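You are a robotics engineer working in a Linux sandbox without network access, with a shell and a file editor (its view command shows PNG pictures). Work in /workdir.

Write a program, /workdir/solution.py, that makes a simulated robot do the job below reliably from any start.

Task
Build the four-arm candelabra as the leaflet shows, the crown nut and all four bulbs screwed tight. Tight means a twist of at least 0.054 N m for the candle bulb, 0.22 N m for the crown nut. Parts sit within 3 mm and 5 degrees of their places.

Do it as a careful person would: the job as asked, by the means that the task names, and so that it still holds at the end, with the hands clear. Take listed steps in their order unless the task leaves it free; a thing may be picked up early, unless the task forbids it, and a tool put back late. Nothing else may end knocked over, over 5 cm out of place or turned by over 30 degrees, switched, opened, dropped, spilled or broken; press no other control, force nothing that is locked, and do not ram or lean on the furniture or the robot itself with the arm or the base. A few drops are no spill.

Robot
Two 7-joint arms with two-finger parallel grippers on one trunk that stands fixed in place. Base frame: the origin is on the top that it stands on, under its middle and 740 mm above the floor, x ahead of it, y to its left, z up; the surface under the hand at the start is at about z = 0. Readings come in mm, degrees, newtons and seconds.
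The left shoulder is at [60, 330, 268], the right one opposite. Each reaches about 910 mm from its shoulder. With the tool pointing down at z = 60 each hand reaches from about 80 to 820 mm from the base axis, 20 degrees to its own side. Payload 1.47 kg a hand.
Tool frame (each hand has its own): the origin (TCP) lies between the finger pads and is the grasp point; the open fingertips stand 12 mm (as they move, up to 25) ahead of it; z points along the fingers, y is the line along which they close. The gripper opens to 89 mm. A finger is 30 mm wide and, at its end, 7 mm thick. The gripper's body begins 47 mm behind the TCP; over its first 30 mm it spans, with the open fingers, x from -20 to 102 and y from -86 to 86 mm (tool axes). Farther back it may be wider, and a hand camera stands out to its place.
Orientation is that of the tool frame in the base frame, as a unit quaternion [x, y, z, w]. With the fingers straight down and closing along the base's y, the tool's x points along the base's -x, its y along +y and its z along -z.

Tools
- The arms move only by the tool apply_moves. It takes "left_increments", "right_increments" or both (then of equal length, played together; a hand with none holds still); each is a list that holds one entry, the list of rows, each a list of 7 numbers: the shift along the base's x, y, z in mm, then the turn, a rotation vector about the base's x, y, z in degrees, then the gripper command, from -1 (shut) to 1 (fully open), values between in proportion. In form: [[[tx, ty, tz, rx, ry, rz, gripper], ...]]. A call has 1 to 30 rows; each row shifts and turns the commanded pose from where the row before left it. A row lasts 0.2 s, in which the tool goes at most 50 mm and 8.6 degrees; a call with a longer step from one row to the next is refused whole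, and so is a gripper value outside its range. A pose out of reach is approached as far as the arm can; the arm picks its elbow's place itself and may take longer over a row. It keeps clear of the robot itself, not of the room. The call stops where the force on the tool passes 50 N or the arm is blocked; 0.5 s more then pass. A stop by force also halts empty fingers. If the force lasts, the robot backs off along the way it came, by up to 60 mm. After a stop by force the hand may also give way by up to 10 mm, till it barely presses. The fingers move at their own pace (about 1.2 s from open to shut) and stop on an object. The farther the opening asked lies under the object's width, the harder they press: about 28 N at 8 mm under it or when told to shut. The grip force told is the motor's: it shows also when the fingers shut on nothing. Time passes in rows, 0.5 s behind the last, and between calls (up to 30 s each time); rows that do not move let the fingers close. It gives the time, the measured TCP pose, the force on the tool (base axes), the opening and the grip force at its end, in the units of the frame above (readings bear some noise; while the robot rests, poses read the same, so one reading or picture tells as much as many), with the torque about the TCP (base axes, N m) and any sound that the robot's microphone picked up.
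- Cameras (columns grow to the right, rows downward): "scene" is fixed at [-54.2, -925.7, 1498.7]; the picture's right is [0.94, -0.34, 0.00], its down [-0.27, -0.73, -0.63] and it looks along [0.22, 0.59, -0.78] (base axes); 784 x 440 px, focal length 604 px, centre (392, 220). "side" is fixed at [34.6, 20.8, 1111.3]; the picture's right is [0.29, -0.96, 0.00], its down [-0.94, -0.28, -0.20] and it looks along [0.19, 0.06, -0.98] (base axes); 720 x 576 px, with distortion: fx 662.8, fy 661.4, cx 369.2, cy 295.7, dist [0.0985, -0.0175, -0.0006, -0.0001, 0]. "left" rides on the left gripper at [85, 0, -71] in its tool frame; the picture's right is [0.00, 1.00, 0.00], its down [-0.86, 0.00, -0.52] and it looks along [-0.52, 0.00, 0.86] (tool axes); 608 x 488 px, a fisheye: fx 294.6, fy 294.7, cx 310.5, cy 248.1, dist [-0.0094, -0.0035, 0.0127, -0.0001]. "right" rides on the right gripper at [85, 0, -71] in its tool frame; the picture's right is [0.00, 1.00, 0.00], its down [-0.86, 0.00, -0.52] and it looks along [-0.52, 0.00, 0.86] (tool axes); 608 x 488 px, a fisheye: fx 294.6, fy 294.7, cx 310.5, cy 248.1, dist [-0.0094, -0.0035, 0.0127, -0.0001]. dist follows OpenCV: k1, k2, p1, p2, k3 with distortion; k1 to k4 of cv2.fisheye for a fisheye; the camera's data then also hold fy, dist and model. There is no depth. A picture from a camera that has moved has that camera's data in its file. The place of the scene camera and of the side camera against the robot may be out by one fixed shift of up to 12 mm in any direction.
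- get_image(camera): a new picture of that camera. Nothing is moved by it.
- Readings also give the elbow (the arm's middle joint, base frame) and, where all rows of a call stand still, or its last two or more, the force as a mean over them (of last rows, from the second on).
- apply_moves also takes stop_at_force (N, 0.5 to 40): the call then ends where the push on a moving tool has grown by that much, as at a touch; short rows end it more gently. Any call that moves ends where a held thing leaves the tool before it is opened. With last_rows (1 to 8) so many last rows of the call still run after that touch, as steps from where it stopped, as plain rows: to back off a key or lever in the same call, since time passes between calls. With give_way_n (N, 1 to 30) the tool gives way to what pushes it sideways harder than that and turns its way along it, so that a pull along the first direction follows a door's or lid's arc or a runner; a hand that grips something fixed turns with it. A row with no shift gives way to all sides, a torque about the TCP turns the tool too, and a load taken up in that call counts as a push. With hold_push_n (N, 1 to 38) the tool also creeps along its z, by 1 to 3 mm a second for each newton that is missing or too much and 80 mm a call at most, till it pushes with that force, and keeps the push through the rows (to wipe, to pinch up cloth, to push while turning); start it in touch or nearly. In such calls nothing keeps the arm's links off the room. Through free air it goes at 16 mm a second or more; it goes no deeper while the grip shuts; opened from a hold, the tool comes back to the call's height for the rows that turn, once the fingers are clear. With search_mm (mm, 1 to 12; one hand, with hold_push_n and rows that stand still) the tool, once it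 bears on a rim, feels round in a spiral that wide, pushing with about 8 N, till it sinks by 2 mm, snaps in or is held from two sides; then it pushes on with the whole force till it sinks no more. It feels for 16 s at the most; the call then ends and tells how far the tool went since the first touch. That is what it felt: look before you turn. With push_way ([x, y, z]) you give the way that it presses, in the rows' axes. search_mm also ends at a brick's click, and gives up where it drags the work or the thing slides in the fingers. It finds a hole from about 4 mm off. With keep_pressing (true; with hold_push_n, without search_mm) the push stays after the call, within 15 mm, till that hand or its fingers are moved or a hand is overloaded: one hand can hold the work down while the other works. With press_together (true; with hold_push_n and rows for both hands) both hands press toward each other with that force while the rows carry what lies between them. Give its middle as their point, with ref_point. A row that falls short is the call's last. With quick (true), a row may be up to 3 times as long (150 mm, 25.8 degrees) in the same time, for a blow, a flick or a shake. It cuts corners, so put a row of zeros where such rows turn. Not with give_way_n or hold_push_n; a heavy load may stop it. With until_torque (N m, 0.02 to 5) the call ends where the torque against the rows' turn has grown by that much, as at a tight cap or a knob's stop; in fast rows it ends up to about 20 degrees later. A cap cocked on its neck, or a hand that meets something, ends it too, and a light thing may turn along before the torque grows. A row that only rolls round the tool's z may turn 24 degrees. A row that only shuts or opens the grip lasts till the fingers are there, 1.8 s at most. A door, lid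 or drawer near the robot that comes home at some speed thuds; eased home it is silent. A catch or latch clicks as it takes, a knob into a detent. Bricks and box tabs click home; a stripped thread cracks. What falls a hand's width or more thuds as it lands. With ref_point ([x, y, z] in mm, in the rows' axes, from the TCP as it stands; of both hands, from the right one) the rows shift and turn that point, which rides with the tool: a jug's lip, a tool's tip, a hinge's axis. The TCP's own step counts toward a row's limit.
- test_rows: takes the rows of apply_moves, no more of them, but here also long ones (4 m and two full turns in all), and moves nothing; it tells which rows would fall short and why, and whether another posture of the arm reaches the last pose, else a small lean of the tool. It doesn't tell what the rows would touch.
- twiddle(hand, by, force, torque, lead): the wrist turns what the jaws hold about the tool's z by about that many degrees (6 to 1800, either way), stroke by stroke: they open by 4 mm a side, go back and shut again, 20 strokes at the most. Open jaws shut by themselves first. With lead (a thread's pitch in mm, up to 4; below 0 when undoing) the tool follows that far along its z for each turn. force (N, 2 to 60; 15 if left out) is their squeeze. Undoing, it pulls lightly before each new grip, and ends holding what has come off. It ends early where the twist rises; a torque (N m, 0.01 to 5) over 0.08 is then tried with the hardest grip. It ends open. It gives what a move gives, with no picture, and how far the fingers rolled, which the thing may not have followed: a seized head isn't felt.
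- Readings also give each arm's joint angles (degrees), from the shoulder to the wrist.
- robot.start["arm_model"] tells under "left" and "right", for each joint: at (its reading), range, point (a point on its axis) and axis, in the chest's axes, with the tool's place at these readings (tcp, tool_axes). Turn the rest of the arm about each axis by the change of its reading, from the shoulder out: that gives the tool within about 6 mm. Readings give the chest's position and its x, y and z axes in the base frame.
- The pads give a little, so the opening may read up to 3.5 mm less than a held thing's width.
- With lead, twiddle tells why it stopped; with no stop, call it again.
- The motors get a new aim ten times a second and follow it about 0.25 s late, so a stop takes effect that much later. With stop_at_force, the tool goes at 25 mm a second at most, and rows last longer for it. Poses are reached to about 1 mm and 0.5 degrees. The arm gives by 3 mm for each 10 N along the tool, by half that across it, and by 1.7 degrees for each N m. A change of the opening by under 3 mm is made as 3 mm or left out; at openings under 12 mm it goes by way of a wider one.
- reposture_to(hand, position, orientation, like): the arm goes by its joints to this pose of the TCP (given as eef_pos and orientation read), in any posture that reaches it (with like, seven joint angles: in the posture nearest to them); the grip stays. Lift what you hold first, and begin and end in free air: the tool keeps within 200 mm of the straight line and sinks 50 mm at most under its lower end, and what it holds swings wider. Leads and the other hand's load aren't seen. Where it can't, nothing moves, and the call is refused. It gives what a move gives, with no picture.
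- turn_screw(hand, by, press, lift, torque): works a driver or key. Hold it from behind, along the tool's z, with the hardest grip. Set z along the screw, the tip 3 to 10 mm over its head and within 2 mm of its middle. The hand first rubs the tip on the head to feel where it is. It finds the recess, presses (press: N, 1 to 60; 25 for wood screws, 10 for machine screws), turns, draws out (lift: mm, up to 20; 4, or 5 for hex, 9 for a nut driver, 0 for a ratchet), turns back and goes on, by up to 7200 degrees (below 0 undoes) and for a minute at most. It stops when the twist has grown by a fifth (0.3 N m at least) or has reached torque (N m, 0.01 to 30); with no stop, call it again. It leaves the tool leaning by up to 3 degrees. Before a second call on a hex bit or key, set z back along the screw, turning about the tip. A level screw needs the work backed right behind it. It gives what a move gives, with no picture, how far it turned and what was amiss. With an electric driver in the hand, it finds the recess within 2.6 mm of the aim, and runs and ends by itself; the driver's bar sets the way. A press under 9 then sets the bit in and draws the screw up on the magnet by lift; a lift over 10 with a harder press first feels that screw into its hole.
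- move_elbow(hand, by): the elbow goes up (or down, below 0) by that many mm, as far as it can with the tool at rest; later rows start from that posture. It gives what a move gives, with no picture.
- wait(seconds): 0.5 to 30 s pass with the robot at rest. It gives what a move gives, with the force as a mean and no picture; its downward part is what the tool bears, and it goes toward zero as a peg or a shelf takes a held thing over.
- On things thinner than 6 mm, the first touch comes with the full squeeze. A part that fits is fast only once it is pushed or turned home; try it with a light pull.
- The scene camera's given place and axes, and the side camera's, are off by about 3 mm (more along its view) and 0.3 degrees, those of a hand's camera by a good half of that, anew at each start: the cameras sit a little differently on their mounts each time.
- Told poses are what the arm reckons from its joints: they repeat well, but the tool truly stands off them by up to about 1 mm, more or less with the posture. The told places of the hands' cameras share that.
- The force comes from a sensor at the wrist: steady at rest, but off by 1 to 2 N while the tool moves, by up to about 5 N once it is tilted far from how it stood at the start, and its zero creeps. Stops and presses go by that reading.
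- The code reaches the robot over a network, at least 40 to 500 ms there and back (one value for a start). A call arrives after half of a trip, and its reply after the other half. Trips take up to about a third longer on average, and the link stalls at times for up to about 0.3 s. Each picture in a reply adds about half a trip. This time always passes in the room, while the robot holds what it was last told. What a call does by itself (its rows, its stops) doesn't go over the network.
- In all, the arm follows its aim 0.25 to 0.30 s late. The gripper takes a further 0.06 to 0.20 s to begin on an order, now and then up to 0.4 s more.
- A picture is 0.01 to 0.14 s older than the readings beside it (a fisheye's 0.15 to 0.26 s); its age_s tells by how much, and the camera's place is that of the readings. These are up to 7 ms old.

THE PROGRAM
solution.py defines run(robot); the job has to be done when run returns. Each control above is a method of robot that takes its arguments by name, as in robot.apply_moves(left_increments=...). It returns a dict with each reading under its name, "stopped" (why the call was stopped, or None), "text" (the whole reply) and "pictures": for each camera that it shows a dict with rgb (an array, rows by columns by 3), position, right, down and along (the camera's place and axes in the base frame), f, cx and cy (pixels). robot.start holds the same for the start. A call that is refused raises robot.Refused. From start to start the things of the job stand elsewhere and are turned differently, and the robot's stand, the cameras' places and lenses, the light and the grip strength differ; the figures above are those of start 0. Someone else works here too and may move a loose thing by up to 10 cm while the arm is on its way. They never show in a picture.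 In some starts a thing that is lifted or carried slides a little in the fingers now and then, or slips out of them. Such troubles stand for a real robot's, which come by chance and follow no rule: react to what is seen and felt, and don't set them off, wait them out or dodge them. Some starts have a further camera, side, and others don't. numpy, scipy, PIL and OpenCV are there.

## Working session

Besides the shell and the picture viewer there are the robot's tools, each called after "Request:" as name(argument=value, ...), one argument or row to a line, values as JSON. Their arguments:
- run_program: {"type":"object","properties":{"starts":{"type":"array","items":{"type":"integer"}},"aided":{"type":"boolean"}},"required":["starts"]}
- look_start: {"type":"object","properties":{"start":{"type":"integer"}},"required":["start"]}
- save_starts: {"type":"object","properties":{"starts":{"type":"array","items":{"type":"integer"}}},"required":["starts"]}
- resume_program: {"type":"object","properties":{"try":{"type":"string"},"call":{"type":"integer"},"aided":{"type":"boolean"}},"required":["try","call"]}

Start 0 reads:
time: 0.0
left_eef_pos: [400.8, 231.7, 318.6]
left_orientation: [-0.001, 1.0, 0.0, 0.001]
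left_wrist_force: [0.0, 0.0, 0.0]
left_moment: [0.0, 0.0, 0.0]
left_width: 88.8
left_grasp_force: 0.0
left_joint angles: [82.4, -41.7, -47.0, 123.7, -29.2, 87.8, -135.1]
left_elbow: [76.1, 502.1, 511.1]
right_eef_pos: [384.1, -80.5, 333.6]
right_orientation: [0.002, 1.0, 0.001, 0.0]
right_wrist_force: [0.0, 0.0, 0.0]
right_moment: [0.0, 0.0, 0.0]
right_width: 88.8
right_grasp_force: 0.2
right_joint angles: [43.9, -13.8, -5.6, 114.0, -1.3, 79.6, -141.1]
right_elbow: [50.0, -347.1, 565.1]
chest position: [0.0, -0.0, 267.9]
chest axes: [[1.0, 0.0, 0.0], [0.0, 1.0, 0.0], [0.0, 0.0, 1.0]]
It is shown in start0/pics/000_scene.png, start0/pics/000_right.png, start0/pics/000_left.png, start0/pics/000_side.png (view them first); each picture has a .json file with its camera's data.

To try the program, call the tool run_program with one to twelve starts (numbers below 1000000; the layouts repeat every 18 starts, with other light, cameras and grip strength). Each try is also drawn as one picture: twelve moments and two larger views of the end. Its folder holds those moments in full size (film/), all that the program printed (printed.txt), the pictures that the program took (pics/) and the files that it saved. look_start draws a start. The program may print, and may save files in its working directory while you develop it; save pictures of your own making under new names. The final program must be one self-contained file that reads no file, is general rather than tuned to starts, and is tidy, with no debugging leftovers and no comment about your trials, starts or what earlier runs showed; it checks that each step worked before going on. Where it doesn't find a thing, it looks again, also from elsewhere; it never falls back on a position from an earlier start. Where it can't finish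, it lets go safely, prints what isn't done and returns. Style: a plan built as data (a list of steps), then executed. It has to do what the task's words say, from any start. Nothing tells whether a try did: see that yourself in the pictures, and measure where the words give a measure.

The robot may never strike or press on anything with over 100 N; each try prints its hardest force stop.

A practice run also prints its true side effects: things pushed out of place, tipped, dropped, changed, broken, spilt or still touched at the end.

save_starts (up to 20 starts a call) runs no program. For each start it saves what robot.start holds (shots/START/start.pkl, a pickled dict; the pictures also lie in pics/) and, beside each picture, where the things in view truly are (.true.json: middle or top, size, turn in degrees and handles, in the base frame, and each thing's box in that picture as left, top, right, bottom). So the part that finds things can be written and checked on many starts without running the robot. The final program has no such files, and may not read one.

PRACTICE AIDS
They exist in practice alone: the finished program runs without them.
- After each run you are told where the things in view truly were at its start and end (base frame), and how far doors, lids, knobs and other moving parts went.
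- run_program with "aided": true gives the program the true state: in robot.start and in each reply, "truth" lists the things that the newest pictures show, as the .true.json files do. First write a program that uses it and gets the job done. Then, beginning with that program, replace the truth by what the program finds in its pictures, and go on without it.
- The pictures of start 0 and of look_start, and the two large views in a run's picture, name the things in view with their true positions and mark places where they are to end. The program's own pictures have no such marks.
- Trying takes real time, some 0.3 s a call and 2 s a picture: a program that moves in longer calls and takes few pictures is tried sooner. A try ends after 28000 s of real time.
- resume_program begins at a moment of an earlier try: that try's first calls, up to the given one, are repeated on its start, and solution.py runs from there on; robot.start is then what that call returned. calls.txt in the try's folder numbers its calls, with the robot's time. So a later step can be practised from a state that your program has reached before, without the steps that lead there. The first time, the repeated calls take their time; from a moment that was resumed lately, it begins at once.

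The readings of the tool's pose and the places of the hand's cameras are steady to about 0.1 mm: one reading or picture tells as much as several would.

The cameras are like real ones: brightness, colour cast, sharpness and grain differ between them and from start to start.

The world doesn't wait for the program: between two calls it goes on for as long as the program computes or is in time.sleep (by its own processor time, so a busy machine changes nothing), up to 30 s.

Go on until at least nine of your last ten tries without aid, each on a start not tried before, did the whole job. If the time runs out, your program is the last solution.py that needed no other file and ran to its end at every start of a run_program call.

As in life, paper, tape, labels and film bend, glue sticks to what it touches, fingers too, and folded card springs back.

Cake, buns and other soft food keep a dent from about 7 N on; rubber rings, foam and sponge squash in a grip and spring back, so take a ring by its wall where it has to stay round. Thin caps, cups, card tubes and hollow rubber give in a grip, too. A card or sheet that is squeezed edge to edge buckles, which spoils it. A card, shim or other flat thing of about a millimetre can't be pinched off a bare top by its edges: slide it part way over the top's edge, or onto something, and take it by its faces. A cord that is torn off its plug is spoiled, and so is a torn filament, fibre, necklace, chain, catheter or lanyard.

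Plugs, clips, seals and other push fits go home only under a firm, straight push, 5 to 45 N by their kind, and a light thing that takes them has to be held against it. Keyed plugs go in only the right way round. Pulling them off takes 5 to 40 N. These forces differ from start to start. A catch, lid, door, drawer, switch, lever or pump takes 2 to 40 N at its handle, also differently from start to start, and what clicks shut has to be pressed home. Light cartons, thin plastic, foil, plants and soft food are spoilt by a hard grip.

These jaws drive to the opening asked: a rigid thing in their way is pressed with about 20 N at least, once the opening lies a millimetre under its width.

```bash
cd /workdir; ls -laR . | head -50; for f in start0/pics/*.json; do echo $f; cat $f; echo; done; nproc; free -g; python3 -V; pip list 2>/dev/null
```

```text
.:
total 16
drwxr-xr-x  4 agent agent 4096 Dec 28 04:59 .
drwxr-xr-x 22 root  root  4096 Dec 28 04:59 ..
drwxr-xr-x  2 agent agent 4096 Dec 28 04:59 pics
drwxr-xr-x  3 agent agent 4096 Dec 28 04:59 start0

./pics:
total 8
drwxr-xr-x 2 agent agent 4096 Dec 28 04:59 .
drwxr-xr-x 4 agent agent 4096 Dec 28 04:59 ..

./start0:
total 12
drwxr-xr-x 3 agent agent 4096 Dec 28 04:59 .
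drwxr-xr-x 4 agent agent 4096 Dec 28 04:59 ..
drwxr-xr-x 2 agent agent 4096 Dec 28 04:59 pics

./start0/pics:
total 1916
drwxr-xr-x 2 agent agent   4096 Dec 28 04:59 .
drwxr-xr-x 3 agent agent   4096 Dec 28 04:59 ..
-rw-r--r-- 1 agent agent    267 Jan  1  1970 000_left.json
-rw-r--r-- 1 agent agent 408415 Jan  1  1970 000_left.png
-rw-r--r-- 1 agent agent    270 Jan  1  1970 000_right.json
-rw-r--r-- 1 agent agent 371913 Jan  1  1970 000_right.png
-rw-r--r-- 1 agent agent    197 Jan  1  1970 000_scene.json
-rw-r--r-- 1 agent agent 582684 Jan  1  1970 000_scene.png
-rw-r--r-- 1 agent agent    274 Jan  1  1970 000_side.json
-rw-r--r-- 1 agent agent 566980 Jan  1  1970 000_side.png
start0/pics/000_left.json
{"position": [315.2, 231.2, 389.0], "right": [-0.002, 1.0, 0.001], "down": [0.8551, 0.0012, 0.5185], "along": [0.5185, 0.0018, -0.8551], "f": 294.6, "cx": 310.5, "cy": 248.1, "fy": 294.7, "dist": [-0.0094, -0.0035, 0.0127, -0.0001], "model": "fisheye", "age_s": 0.19}
start0/pics/000_right.json
{"position": [300.3, -81.2, 403.8], "right": [0.0022, 1.0, 0.0028], "down": [0.8555, -0.0033, 0.5178], "along": [0.5178, 0.0013, -0.8555], "f": 294.6, "cx": 310.5, "cy": 248.1, "fy": 294.7, "dist": [-0.0094, -0.0035, 0.0127, -0.0001], "model": "fisheye", "age_s": 0.207}
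start0/pics/000_scene.json
{"position": [-54.2, -925.7, 1498.7], "right": [0.9395, -0.3424, 0.0], "down": [-0.2663, -0.7307, -0.6287], "along": [0.2153, 0.5907, -0.7777], "f": 604.4, "cx": 392.0, "cy": 220.0, "age_s": 0.067}
start0/pics/000_side.json
{"position": [34.6, 20.8, 1111.3], "right": [0.2879, -0.9577, 0.0], "down": [-0.9382, -0.2821, -0.2004], "along": [0.1919, 0.0577, -0.9797], "f": 662.8, "cx": 369.2, "cy": 295.7, "fy": 661.4, "dist": [0.0985, -0.0175, -0.0006, -0.0001, 0], "model": "radial", "age_s": 0.038}
2
               total        used        free      shared  buff/cache   available
Mem:               3           0           3           0           0           3
Swap:              0           0           0
Python 3.13.15
```

View /workdir/start0/pics/000_scene.png

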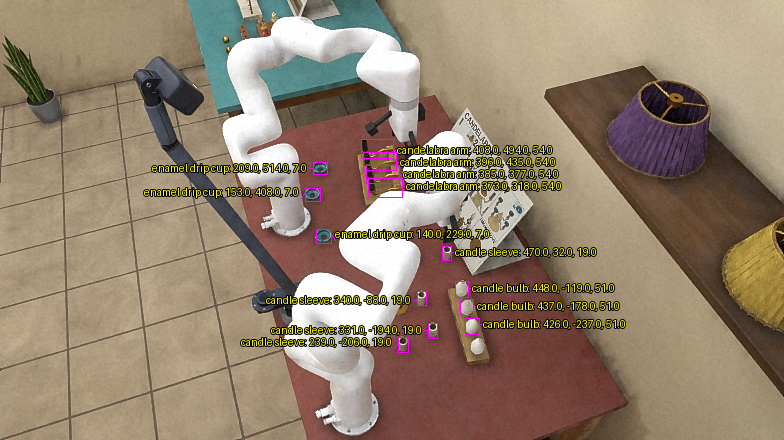

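View /workdir/start0/pics/000_side.png

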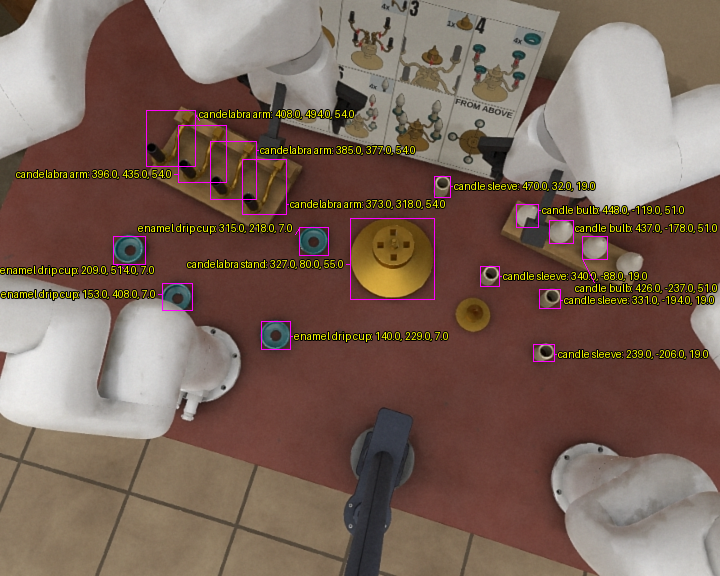

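View /workdir/start0/pics/000_left.png

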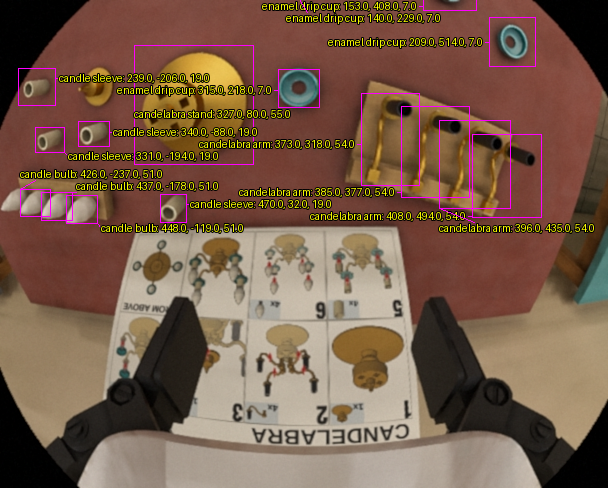

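View /workdir/start0/pics/000_right.png

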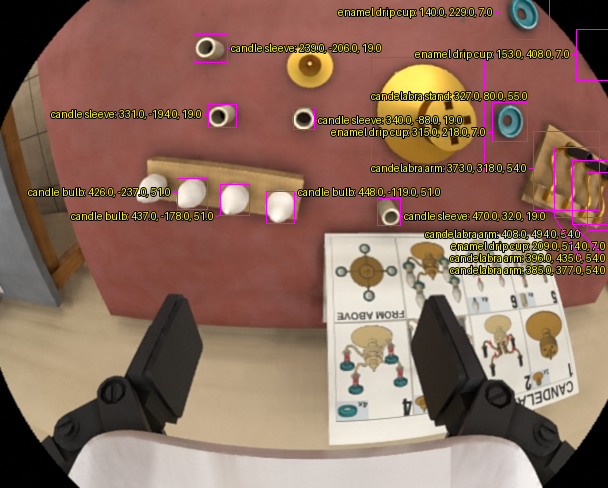

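Request:
save_starts(
  starts=[0,1,2,3,4,5,6,7,8,9,10,11,12,13,14,15,16,17],
)

```text
shots/0: start.pkl, pics/000_scene.true.json, pics/000_right.true.json, pics/000_left.true.json, pics/000_side.true.json
shots/1: start.pkl, pics/000_scene.true.json, pics/000_right.true.json, pics/000_left.true.json, pics/000_side.true.json
shots/2: start.pkl, pics/000_scene.true.json, pics/000_right.true.json, pics/000_left.true.json, pics/000_side.true.json
shots/3: start.pkl, pics/000_scene.true.json, pics/000_right.true.json, pics/000_left.true.json, pics/000_side.true.json
shots/4: start.pkl, pics/000_scene.true.json, pics/000_right.true.json, pics/000_left.true.json, pics/000_side.true.json
shots/5: start.pkl, pics/000_scene.true.json, pics/000_right.true.json, pics/000_left.true.json, pics/000_side.true.json
shots/6: start.pkl, pics/000_scene.true.json, pics/000_right.true.json, pics/000_left.true.json, pics/000_side.true.json
shots/7: start.pkl, pics/000_scene.true.json, pics/000_right.true.json, pics/000_left.true.json, pics/000_side.true.json
shots/8: start.pkl, pics/000_scene.true.json, pics/000_right.true.json, pics/000_left.true.json, pics/000_side.true.json
shots/9: start.pkl, pics/000_scene.true.json, pics/000_right.true.json, pics/000_left.true.json, pics/000_side.true.json
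shots/10: start.pkl, pics/000_scene.true.json, pics/000_right.true.json, pics/000_left.true.json, pics/000_side.true.json
shots/11: start.pkl, pics/000_scene.true.json, pics/000_right.true.json, pics/000_left.true.json, pics/000_side.true.json
shots/12: start.pkl, pics/000_scene.true.json, pics/000_right.true.json, pics/000_left.true.json, pics/000_side.true.json
shots/13: start.pkl, pics/000_scene.true.json, pics/000_right.true.json, pics/000_left.true.json, pics/000_side.true.json
shots/14: start.pkl, pics/000_scene.true.json, pics/000_right.true.json, pics/000_left.true.json, pics/000_side.true.json
shots/15: start.pkl, pics/000_scene.true.json, pics/000_right.true.json, pics/000_left.true.json, pics/000_side.true.json
shots/16: start.pkl, pics/000_scene.true.json, pics/000_right.true.json, pics/000_left.true.json, pics/000_side.true.json
shots/17: start.pkl, pics/000_scene.true.json, pics/000_right.true.json, pics/000_left.true.json, pics/000_side.true.json
```

```bash
cd /workdir; ls -R shots/0; cat shots/0/pics/000_side.true.json; echo; python3 -c "
import pickle
d=pickle.load(open('shots/0/start.pkl','rb'))
for k,v in d.items():
    if k=='pictures':
        for c,p in v.items(): print(c,{a:(b if a!='rgb' else b.shape) for a,b in p.items()})
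    else: print(k,':',v)
"; python3 -c "
import numpy, scipy, cv2, PIL; print(numpy.__version__, scipy.__version__, cv2.__version__, PIL.__version__)"; python3 -c "import matplotlib"; python3 -c "import torch"; python3 -c "import sklearn"; which gcc g++ cc
```

```text
shots/0:
pics
start.pkl

shots/0/pics:
000_left.json
000_left.png
000_left.true.json
000_right.json
000_right.png
000_right.true.json
000_scene.json
000_scene.png
000_scene.true.json
000_side.json
000_side.png
000_side.true.json
{"time_s": 0.0, "things": [{"name": "candelabra stand", "centre": [327.0, 80.0, 55.0], "size": [144.0, 144.0, 110.0], "yaw": -72.0, "tilt": 0, "foot_top_z": [0.0, 110.0], "box": [350, 218, 434, 299]}, {"name": "candelabra arm", "centre": [408.0, 494.0, 54.0], "size": [109.0, 28.0, 84.0], "yaw": 169.0, "tilt": 2, "foot_top_z": [10.0, 99.0], "box": [146, 110, 195, 166]}, {"name": "enamel drip cup", "centre": [209.0, 514.0, 7.0], "size": [46.0, 49.0, 14.0], "yaw": -101.0, "tilt": 0, "foot_top_z": [0.0, 14.0], "box": [113, 236, 145, 264]}, {"name": "candle sleeve", "centre": [470.0, 32.0, 19.0], "size": [26.0, 26.0, 38.0], "yaw": -80.0, "tilt": 0, "foot_top_z": [0.0, 38.0], "box": [434, 176, 450, 197]}, {"name": "candelabra arm", "centre": [396.0, 435.0, 54.0], "size": [109.0, 28.0, 84.0], "yaw": 169.0, "tilt": 2, "foot_top_z": [10.0, 99.0], "box": [178, 125, 226, 182]}, {"name": "enamel drip cup", "centre": [153.0, 408.0, 7.0], "size": [46.0, 49.0, 14.0], "yaw": -115.0, "tilt": 0, "foot_top_z": [0.0, 14.0], "box": [162, 283, 192, 310]}, {"name": "candle sleeve", "centre": [340.0, -88.0, 19.0], "size": [26.0, 26.0, 38.0], "yaw": -114.0, "tilt": 0, "foot_top_z": [0.0, 38.0], "box": [480, 266, 499, 286]}, {"name": "candelabra arm", "centre": [385.0, 377.0, 54.0], "size": [109.0, 28.0, 84.0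], "yaw": 169.0, "tilt": 2, "foot_top_z": [10.0, 99.0], "box": [210, 141, 256, 199]}, {"name": "enamel drip cup", "centre": [140.0, 229.0, 7.0], "size": [46.0, 49.0, 14.0], "yaw": -115.0, "tilt": 0, "foot_top_z": [0.0, 14.0], "box": [261, 321, 290, 349]}, {"name": "candle sleeve", "centre": [331.0, -194.0, 19.0], "size": [26.0, 26.0, 38.0], "yaw": -91.0, "tilt": 0, "foot_top_z": [0.0, 38.0], "box": [539, 289, 560, 308]}, {"name": "candelabra arm", "centre": [373.0, 318.0, 54.0], "size": [109.0, 28.0, 84.0], "yaw": 169.0, "tilt": 2, "foot_top_z": [10.0, 99.0], "box": [242, 159, 286, 214]}, {"name": "enamel drip cup", "centre": [315.0, 218.0, 7.0], "size": [46.0, 49.0, 14.0], "yaw": -85.0, "tilt": 0, "foot_top_z": [0.0, 14.0], "box": [299, 227, 328, 255]}, {"name": "candle sleeve", "centre": [239.0, -206.0, 19.0], "size": [26.0, 26.0, 38.0], "yaw": -80.0, "tilt": 0, "foot_top_z": [0.0, 38.0], "box": [533, 344, 554, 361]}, {"name": "candle bulb", "centre": [448.0, -119.0, 51.0], "size": [35.0, 35.0, 86.0], "yaw": 79.0, "tilt": 0, "foot_top_z": [8.0, 94.0], "box": [516, 204, 538, 227]}, {"name": "candle bulb", "centre": [437.0, -178.0, 51.0], "size": [35.0, 35.0, 86.0], "yaw": 79.0, "tilt": 0, "foot_top_z": [8.0, 94.0], "box": [549, 220, 573, 243]}, {"name": "candle bulb", "centre": [426.0, -237.0, 51.0], "size": [35.0, 35.0, 86.0], "yaw": 79.0, "tilt": 0, "foot_top_z": [8.0, 94.0], "box": [582, 236, 607, 259]}]}
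stopped : None
text : time: 0.0
left_eef_pos: [400.8, 231.7, 318.6]
left_orientation: [-0.001, 1.0, 0.0, 0.001]
left_wrist_force: [0.0, 0.0, 0.0]
left_moment: [0.0, 0.0, 0.0]
left_width: 88.8
left_grasp_force: 0.0
left_joint angles: [82.4, -41.7, -47.0, 123.7, -29.2, 87.8, -135.1]
left_elbow: [76.1, 502.1, 511.1]
right_eef_pos: [384.1, -80.5, 333.6]
right_orientation: [0.002, 1.0, 0.001, 0.0]
right_wrist_force: [0.0, 0.0, 0.0]
right_moment: [0.0, 0.0, 0.0]
right_width: 88.8
right_grasp_force: 0.2
right_joint angles: [43.9, -13.8, -5.6, 114.0, -1.3, 79.6, -141.1]
right_elbow: [50.0, -347.1, 565.1]
chest position: [0.0, -0.0, 267.9]
chest axes: [[1.0, 0.0, 0.0], [0.0, 1.0, 0.0], [0.0, 0.0, 1.0]]
time : 0.0
left_eef_pos : [400.8, 231.7, 318.6]
left_orientation : [-0.001, 1.0, 0.0, 0.001]
left_wrist_force : [0.0, 0.0, 0.0]
left_moment : [0.0, 0.0, 0.0]
left_width : 88.8
left_grasp_force : 0.0
left_joint angles : [82.4, -41.7, -47.0, 123.7, -29.2, 87.8, -135.1]
left_elbow : [76.1, 502.1, 511.1]
right_eef_pos : [384.1, -80.5, 333.6]
right_orientation : [0.002, 1.0, 0.001, 0.0]
right_wrist_force : [0.0, 0.0, 0.0]
right_moment : [0.0, 0.0, 0.0]
right_width : 88.8
right_grasp_force : 0.2
right_joint angles : [43.9, -13.8, -5.6, 114.0, -1.3, 79.6, -141.1]
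right_elbow : [50.0, -347.1, 565.1]
chest position : [0.0, -0.0, 267.9]
chest axes : [[1.0, 0.0, 0.0], [0.0, 1.0, 0.0], [0.0, 0.0, 1.0]]
scene {'position': array([ -54.2, -925.7, 1498.7]), 'right': array([ 0.9395, -0.3424,  0.    ]), 'down': array([-0.2663, -0.7307, -0.6287]), 'along': array([ 0.2153,  0.5907, -0.7777]), 'f': 604.4, 'cx': 392.0, 'cy': 220.0, 'age_s': 0.067, 'rgb': (440, 784, 3)}
right {'position': array([300.3, -81.2, 403.8]), 'right': array([0.0022, 1.    , 0.0028]), 'down': array([ 0.8555, -0.0033,  0.5178]), 'along': array([ 0.5178,  0.0013, -0.8555]), 'f': 294.6, 'cx': 310.5, 'cy': 248.1, 'fy': 294.7, 'dist': array([-0.0094, -0.0035,  0.0127, -0.0001]), 'model': 'fisheye', 'age_s': 0.207, 'rgb': (488, 608, 3)}
left {'position': array([315.2, 231.2, 389. ]), 'right': array([-0.002,  1.   ,  0.001]), 'down': array([0.8551, 0.0012, 0.5185]), 'along': array([ 0.5185,  0.0018, -0.8551]), 'f': 294.6, 'cx': 310.5, 'cy': 248.1, 'fy': 294.7, 'dist': array([-0.0094, -0.0035,  0.0127, -0.0001]), 'model': 'fisheye', 'age_s': 0.19, 'rgb': (488, 608, 3)}
side {'position': array([  34.6,   20.8, 1111.3]), 'right': array([ 0.2879, -0.9577,  0.    ]), 'down': array([-0.9382, -0.2821, -0.2004]), 'along': array([ 0.1919,  0.0577, -0.9797]), 'f': 662.8, 'cx': 369.2, 'cy': 295.7, 'fy': 661.4, 'dist': array([ 0.0985, -0.0175, -0.0006, -0.0001,  0.    ]), 'model': 'radial', 'age_s': 0.038, 'rgb': (576, 720, 3)}
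arm_model : {'left': {'at': [82.37, -41.69, -46.99, 123.72, -29.18, 87.83, -135.06], 'range': [[-175.0, 175.0], [-116.0, 118.0], [-175.0, 175.0], [-3.0, 181.0], [-175.0, 175.0], [-95.0, 178.0], [-175.0, 175.0]], 'point': [[60.0, 330.0, 0.0], [60.0, 330.0, 0.0], [34.1, 523.2, 218.8], [75.7, 501.8, 242.6], [346.7, 285.2, 297.6], [346.7, 285.2, 297.6], [400.6, 231.6, 200.6]], 'axis': [[0.0, 0.0, -1.0], [0.9911, 0.1329, 0.0], [0.0884, -0.6592, -0.7467], [0.6035, 0.6318, -0.4864], [-0.7082, 0.7051, 0.0372], [0.7056, 0.7086, 0.0009], [-0.0012, -0.0001, 1.0]], 'slides': [False, False, False, False, False, False, False], 'tcp': [400.8, 231.6, 50.8], 'tool_axes': [[-1.0, -0.0011, -0.0012], [-0.0011, 1.0, 0.0001], [0.0012, 0.0001, -1.0]]}, 'right': {'at': [43.92, -13.76, -5.57, 113.98, -1.26, 79.63, -141.11], 'range': [[-175.0, 175.0], [-116.0, 118.0], [-175.0, 175.0], [-3.0, 181.0], [-175.0, 175.0], [-95.0, 178.0], [-175.0, 175.0]], 'point': [[60.0, -330.0, 0.0], [60.0, -330.0, 0.0], [9.8, -378.3, 284.6], [49.9, -346.8, 297.1], [324.7, -128.7, 312.1], [324.7, -128.7, 312.1], [384.0, -80.9, 215.2]], 'axis': [[0.0, 0.0, 1.0], [-0.6936, 0.7204, 0.0], [-0.1713, -0.1649, 0.9713], [-0.6224, 0.7824, 0.0231], [0.7674, 0.6158, -0.1785], [-0.6256, 0.7801, 0.0014], [0.0002, 0.002, -1.0]], 'slides': [False, False, False, False, False, False, False], 'tcp': [384.0, -80.6, 65.5], 'tool_axes': [[-1.0, 0.0029, -0.0002], [0.0029, 1.0, 0.002], [0.0002, 0.002, -1.0]]}}
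2.3.5 1.16.1 4.12.0 12.3.0Traceback (most recent call last):
  File "<string>", line 1, in <module>
    import matplotlib
ModuleNotFoundError: No module named 'matplotlib'
Traceback (most recent call last):
  File "<string>", line 1, in <module>
    import torch
ModuleNotFoundError: No module named 'torch'
Traceback (most recent call last):
  File "<string>", line 1, in <module>
    import sklearn
ModuleNotFoundError: No module named 'sklearn'
which: no gcc in (/usr/local/sbin:/usr/local/bin:/usr/sbin:/usr/bin:/sbin:/bin)
which: no g++ in (/usr/local/sbin:/usr/local/bin:/usr/sbin:/usr/bin:/sbin:/bin)
which: no cc in (/usr/local/sbin:/usr/local/bin:/usr/sbin:/usr/bin:/sbin:/bin)
```

```bash
cd /workdir; cat > dump.py <<'E'
import json,glob,pickle,sys
for s in map(int,sys.argv[1:]):
    d=pickle.load(open(f'shots/{s}/start.pkl','rb'))
    T={}
    for f in glob.glob(f'shots/{s}/pics/*.true.json'):
        for t in json.load(open(f))['things']:
            T[(t['name'],tuple(t['centre']))]=t
    print('== start',s,list(d['pictures']),d['left_eef_pos'],d['right_eef_pos'],d['chest position'], d['arm_model']['left']['point'][0], d['arm_model']['right']['point'][0])
    for k in sorted(T):
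        t=T[k]; print('  ',t['name'],t['centre'],t['size'],t['yaw'],t['tilt'],t['foot_top_z'],{a:b for a,b in t.items() if a not in('name','centre','size','yaw','tilt','foot_top_z','box')} or '')
E
python3 dump.py 0 1 2 3 4 5
```

```text
== start 0 ['scene', 'right', 'left', 'side'] [400.8, 231.7, 318.6] [384.1, -80.5, 333.6] [0.0, -0.0, 267.9] [60.0, 330.0, 0.0] [60.0, -330.0, 0.0]
   candelabra arm [373.0, 318.0, 54.0] [109.0, 28.0, 84.0] 169.0 2 [10.0, 99.0] 
   candelabra arm [385.0, 377.0, 54.0] [109.0, 28.0, 84.0] 169.0 2 [10.0, 99.0] 
   candelabra arm [396.0, 435.0, 54.0] [109.0, 28.0, 84.0] 169.0 2 [10.0, 99.0] 
   candelabra arm [408.0, 494.0, 54.0] [109.0, 28.0, 84.0] 169.0 2 [10.0, 99.0] 
   candelabra stand [327.0, 80.0, 55.0] [144.0, 144.0, 110.0] -72.0 0 [0.0, 110.0] 
   candle bulb [426.0, -237.0, 51.0] [35.0, 35.0, 86.0] 79.0 0 [8.0, 94.0] 
   candle bulb [437.0, -178.0, 51.0] [35.0, 35.0, 86.0] 79.0 0 [8.0, 94.0] 
   candle bulb [448.0, -119.0, 51.0] [35.0, 35.0, 86.0] 79.0 0 [8.0, 94.0] 
   candle sleeve [239.0, -206.0, 19.0] [26.0, 26.0, 38.0] -80.0 0 [0.0, 38.0] 
   candle sleeve [331.0, -194.0, 19.0] [26.0, 26.0, 38.0] -91.0 0 [0.0, 38.0] 
   candle sleeve [340.0, -88.0, 19.0] [26.0, 26.0, 38.0] -114.0 0 [0.0, 38.0] 
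   candle sleeve [470.0, 32.0, 19.0] [26.0, 26.0, 38.0] -80.0 0 [0.0, 38.0] 
   enamel drip cup [140.0, 229.0, 7.0] [46.0, 49.0, 14.0] -115.0 0 [0.0, 14.0] 
   enamel drip cup [153.0, 408.0, 7.0] [46.0, 49.0, 14.0] -115.0 0 [0.0, 14.0] 
   enamel drip cup [209.0, 514.0, 7.0] [46.0, 49.0, 14.0] -101.0 0 [0.0, 14.0] 
   enamel drip cup [315.0, 218.0, 7.0] [46.0, 49.0, 14.0] -85.0 0 [0.0, 14.0] 
== start 1 ['scene', 'right', 'left', 'side'] [378.2, 100.2, 325.6] [383.4, -258.7, 335.8] [0.0, -0.0, 268.0] [60.0, 330.0, 0.0] [60.0, -330.0, 0.0]
   candelabra arm [365.0, 218.0, 54.0] [109.0, 28.0, 84.0] 163.0 2 [10.0, 99.0] 
   candelabra arm [382.0, 275.0, 54.0] [109.0, 28.0, 84.0] 163.0 2 [10.0, 99.0] 
   candelabra arm [399.0, 333.0, 54.0] [109.0, 28.0, 84.0] 163.0 2 [10.0, 99.0] 
   candelabra arm [417.0, 390.0, 54.0] [109.0, 28.0, 84.0] 163.0 2 [10.0, 99.0] 
   candelabra stand [334.0, -14.0, 55.0] [144.0, 144.0, 110.0] -31.0 0 [0.0, 110.0] 
   candle bulb [420.0, -325.0, 51.0] [35.0, 35.0, 86.0] 80.0 0 [8.0, 94.0] 
   candle bulb [431.0, -265.0, 51.0] [35.0, 35.0, 86.0] 80.0 0 [8.0, 94.0] 
   candle bulb [441.0, -206.0, 51.0] [35.0, 35.0, 86.0] 80.0 0 [8.0, 94.0] 
   candle sleeve [200.0, -222.0, 19.0] [26.0, 26.0, 38.0] -103.0 0 [0.0, 38.0] 
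   candle sleeve [242.0, -283.0, 19.0] [26.0, 26.0, 38.0] -82.0 0 [0.0, 38.0] 
   candle sleeve [281.0, -159.0, 19.0] [26.0, 26.0, 38.0] -70.0 0 [0.0, 38.0] 
   candle sleeve [344.0, -341.0, 19.0] [26.0, 26.0, 38.0] -72.0 0 [0.0, 38.0] 
   enamel drip cup [150.0, 274.0, 7.0] [46.0, 49.0, 14.0] -103.0 0 [0.0, 14.0] 
   enamel drip cup [164.0, 140.0, 7.0] [46.0, 49.0, 14.0] -113.0 0 [0.0, 14.0] 
   enamel drip cup [239.0, 184.0, 7.0] [46.0, 49.0, 14.0] -84.0 0 [0.0, 14.0] 
   enamel drip cup [248.0, 369.0, 7.0] [46.0, 49.0, 14.0] -80.0 0 [0.0, 14.0] 
== start 2 ['scene', 'right', 'left', 'side'] [370.8, 126.2, 300.0] [358.5, -157.4, 314.7] [-0.0, -0.1, 268.0] [60.0, 330.0, 0.0] [60.0, -330.0, 0.0]
   candelabra arm [405.0, 363.0, 54.0] [109.0, 28.0, 84.0] -178.0 2 [10.0, 99.0] 
   candelabra arm [408.0, 303.0, 54.0] [109.0, 28.0, 84.0] -178.0 2 [10.0, 99.0] 
   candelabra arm [410.0, 244.0, 54.0] [109.0, 28.0, 84.0] -178.0 2 [10.0, 99.0] 
   candelabra arm [413.0, 184.0, 54.0] [109.0, 28.0, 84.0] -178.0 2 [10.0, 99.0] 
   candelabra stand [313.0, 23.0, 55.0] [144.0, 144.0, 110.0] -74.0 0 [0.0, 110.0] 
   candle bulb [458.0, -247.0, 51.0] [35.0, 35.0, 86.0] 86.0 0 [8.0, 94.0] 
   candle bulb [463.0, -187.0, 51.0] [35.0, 35.0, 86.0] 86.0 0 [8.0, 94.0] 
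   candle bulb [467.0, -127.0, 51.0] [35.0, 35.0, 86.0] 86.0 0 [8.0, 94.0] 
   candle sleeve [304.0, -410.0, 19.0] [26.0, 26.0, 38.0] -94.0 0 [0.0, 38.0] 
   candle sleeve [322.0, -260.0, 19.0] [26.0, 26.0, 38.0] -73.0 0 [0.0, 38.0] 
   candle sleeve [343.0, -189.0, 19.0] [26.0, 26.0, 38.0] -97.0 0 [0.0, 38.0] 
   candle sleeve [360.0, -142.0, 19.0] [26.0, 26.0, 38.0] -84.0 0 [0.0, 38.0] 
   enamel drip cup [127.0, 205.0, 7.0] [46.0, 49.0, 14.0] -118.0 0 [0.0, 14.0] 
   enamel drip cup [164.0, 290.0, 7.0] [46.0, 49.0, 14.0] -73.0 0 [0.0, 14.0] 
   enamel drip cup [234.0, 182.0, 7.0] [46.0, 49.0, 14.0] -86.0 0 [0.0, 14.0] 
   enamel drip cup [281.0, 253.0, 7.0] [46.0, 49.0, 14.0] -81.0 0 [0.0, 14.0] 
== start 3 ['scene', 'right', 'left', 'side'] [379.4, 96.5, 294.3] [438.0, -237.8, 346.4] [0.0, 0.1, 268.2] [60.0, 330.0, 0.0] [60.0, -330.0, 0.0]
   candelabra arm [358.0, 375.0, 54.0] [109.0, 28.0, 84.0] -179.0 2 [10.0, 99.0] 
   candelabra arm [359.0, 316.0, 54.0] [109.0, 28.0, 84.0] -179.0 2 [10.0, 99.0] 
   candelabra arm [361.0, 256.0, 54.0] [109.0, 28.0, 84.0] -179.0 2 [10.0, 99.0] 
   candelabra arm [362.0, 196.0, 54.0] [109.0, 28.0, 84.0] -179.0 2 [10.0, 99.0] 
   candelabra stand [297.0, 37.0, 55.0] [144.0, 144.0, 110.0] -38.0 0 [0.0, 110.0] 
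   candle bulb [369.0, -251.0, 51.0] [35.0, 35.0, 86.0] 67.0 0 [8.0, 94.0] 
   candle bulb [392.0, -196.0, 51.0] [35.0, 35.0, 86.0] 67.0 0 [8.0, 94.0] 
   candle bulb [415.0, -141.0, 51.0] [35.0, 35.0, 86.0] 67.0 0 [8.0, 94.0] 
   candle sleeve [171.0, -285.0, 19.0] [26.0, 26.0, 38.0] -92.0 0 [0.0, 38.0] 
   candle sleeve [235.0, -245.0, 19.0] [26.0, 26.0, 38.0] -112.0 0 [0.0, 38.0] 
   candle sleeve [255.0, -362.0, 19.0] [26.0, 26.0, 38.0] -72.0 0 [0.0, 38.0] 
   candle sleeve [261.0, -159.0, 19.0] [26.0, 26.0, 38.0] -68.0 0 [0.0, 38.0] 
   enamel drip cup [98.0, 177.0, 7.0] [46.0, 49.0, 14.0] -94.0 0 [0.0, 14.0] 
   enamel drip cup [112.0, 423.0, 7.0] [46.0, 49.0, 14.0] -65.0 0 [0.0, 14.0] 
   enamel drip cup [209.0, 393.0, 7.0] [46.0, 49.0, 14.0] -119.0 0 [0.0, 14.0] 
   enamel drip cup [239.0, 196.0, 7.0] [46.0, 49.0, 14.0] -71.0 0 [0.0, 14.0] 
== start 4 ['scene', 'right', 'left', 'side'] [437.0, 151.0, 287.7] [413.7, -208.0, 265.5] [0.1, 0.1, 268.0] [60.0, 330.0, 0.0] [60.0, -330.0, 0.0]
   candelabra arm [330.0, 218.0, 54.0] [109.0, 28.0, 84.0] 172.0 2 [10.0, 99.0] 
   candelabra arm [339.0, 278.0, 54.0] [109.0, 28.0, 84.0] 172.0 2 [10.0, 99.0] 
   candelabra arm [347.0, 337.0, 54.0] [109.0, 28.0, 84.0] 172.0 2 [10.0, 99.0] 
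   candelabra arm [355.0, 397.0, 54.0] [109.0, 28.0, 84.0] 172.0 2 [10.0, 99.0] 
   candelabra stand [259.0, 12.0, 55.0] [144.0, 144.0, 110.0] -21.0 0 [0.0, 110.0] 
   candle bulb [410.0, -124.0, 51.0] [35.0, 35.0, 86.0] 94.0 0 [8.0, 94.0] 
   candle bulb [414.0, -184.0, 51.0] [35.0, 35.0, 86.0] 94.0 0 [8.0, 94.0] 
   candle bulb [418.0, -244.0, 51.0] [35.0, 35.0, 86.0] 94.0 0 [8.0, 94.0] 
   candle sleeve [151.0, -230.0, 19.0] [26.0, 26.0, 38.0] -58.0 0 [0.0, 38.0] 
   candle sleeve [220.0, -131.0, 19.0] [26.0, 26.0, 38.0] -121.0 0 [0.0, 38.0] 
   candle sleeve [269.0, -150.0, 19.0] [26.0, 26.0, 38.0] -90.0 0 [0.0, 38.0] 
   candle sleeve [320.0, -300.0, 19.0] [26.0, 26.0, 38.0] -115.0 0 [0.0, 38.0] 
   enamel drip cup [114.0, 485.0, 7.0] [46.0, 49.0, 14.0] -118.0 0 [0.0, 14.0] 
   enamel drip cup [129.0, 221.0, 7.0] [46.0, 49.0, 14.0] -92.0 0 [0.0, 14.0] 
   enamel drip cup [161.0, 361.0, 7.0] [46.0, 49.0, 14.0] -85.0 0 [0.0, 14.0] 
   enamel drip cup [210.0, 199.0, 7.0] [46.0, 49.0, 14.0] -83.0 0 [0.0, 14.0] 
== start 5 ['scene', 'right', 'left', 'side'] [373.1, 119.1, 321.2] [419.4, -194.4, 261.4] [-0.1, 0.1, 268.2] [60.0, 330.0, 0.0] [60.0, -330.0, 0.0]
   candelabra arm [398.0, 414.0, 54.0] [109.0, 28.0, 84.0] -175.0 2 [10.0, 99.0] 
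   candelabra arm [404.0, 354.0, 54.0] [109.0, 28.0, 84.0] -175.0 2 [10.0, 99.0] 
   candelabra arm [409.0, 295.0, 54.0] [109.0, 28.0, 84.0] -175.0 2 [10.0, 99.0] 
   candelabra arm [415.0, 235.0, 54.0] [109.0, 28.0, 84.0] -175.0 2 [10.0, 99.0] 
   candelabra stand [309.0, 9.0, 55.0] [144.0, 144.0, 110.0] -30.0 0 [0.0, 110.0] 
   candle bulb [423.0, -271.0, 51.0] [35.0, 35.0, 86.0] 70.0 0 [8.0, 94.0] 
   candle bulb [444.0, -214.0, 51.0] [35.0, 35.0, 86.0] 70.0 0 [8.0, 94.0] 
   candle bulb [465.0, -158.0, 51.0] [35.0, 35.0, 86.0] 70.0 0 [8.0, 94.0] 
   candle sleeve [230.0, -406.0, 19.0] [26.0, 26.0, 38.0] -53.0 0 [0.0, 38.0] 
   candle sleeve [236.0, -335.0, 19.0] [26.0, 26.0, 38.0] -86.0 0 [0.0, 38.0] 
   candle sleeve [274.0, -275.0, 19.0] [26.0, 26.0, 38.0] -73.0 0 [0.0, 38.0] 
   candle sleeve [323.0, -220.0, 19.0] [26.0, 26.0, 38.0] -94.0 0 [0.0, 38.0] 
   enamel drip cup [164.0, 130.0, 7.0] [46.0, 49.0, 14.0] -102.0 0 [0.0, 14.0] 
   enamel drip cup [175.0, 278.0, 7.0] [46.0, 49.0, 14.0] -80.0 0 [0.0, 14.0] 
   enamel drip cup [177.0, 432.0, 7.0] [46.0, 49.0, 14.0] -86.0 0 [0.0, 14.0] 
   enamel drip cup [323.0, 154.0, 7.0] [46.0, 49.0, 14.0] -106.0 0 [0.0, 14.0] 
```

```bash
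cd /workdir; mkdir -p v; python3 -c "
import cv2,numpy as np
ims=[cv2.imread(f'shots/{s}/pics/000_side.png') for s in range(18)]
for k in range(3):
    a=ims[6*k:6*k+6]
    cv2.imwrite(f'v/side{k}.png',np.vstack([np.hstack(a[:3]),np.hstack(a[3:])]))
"
```

```text
(no output)
```

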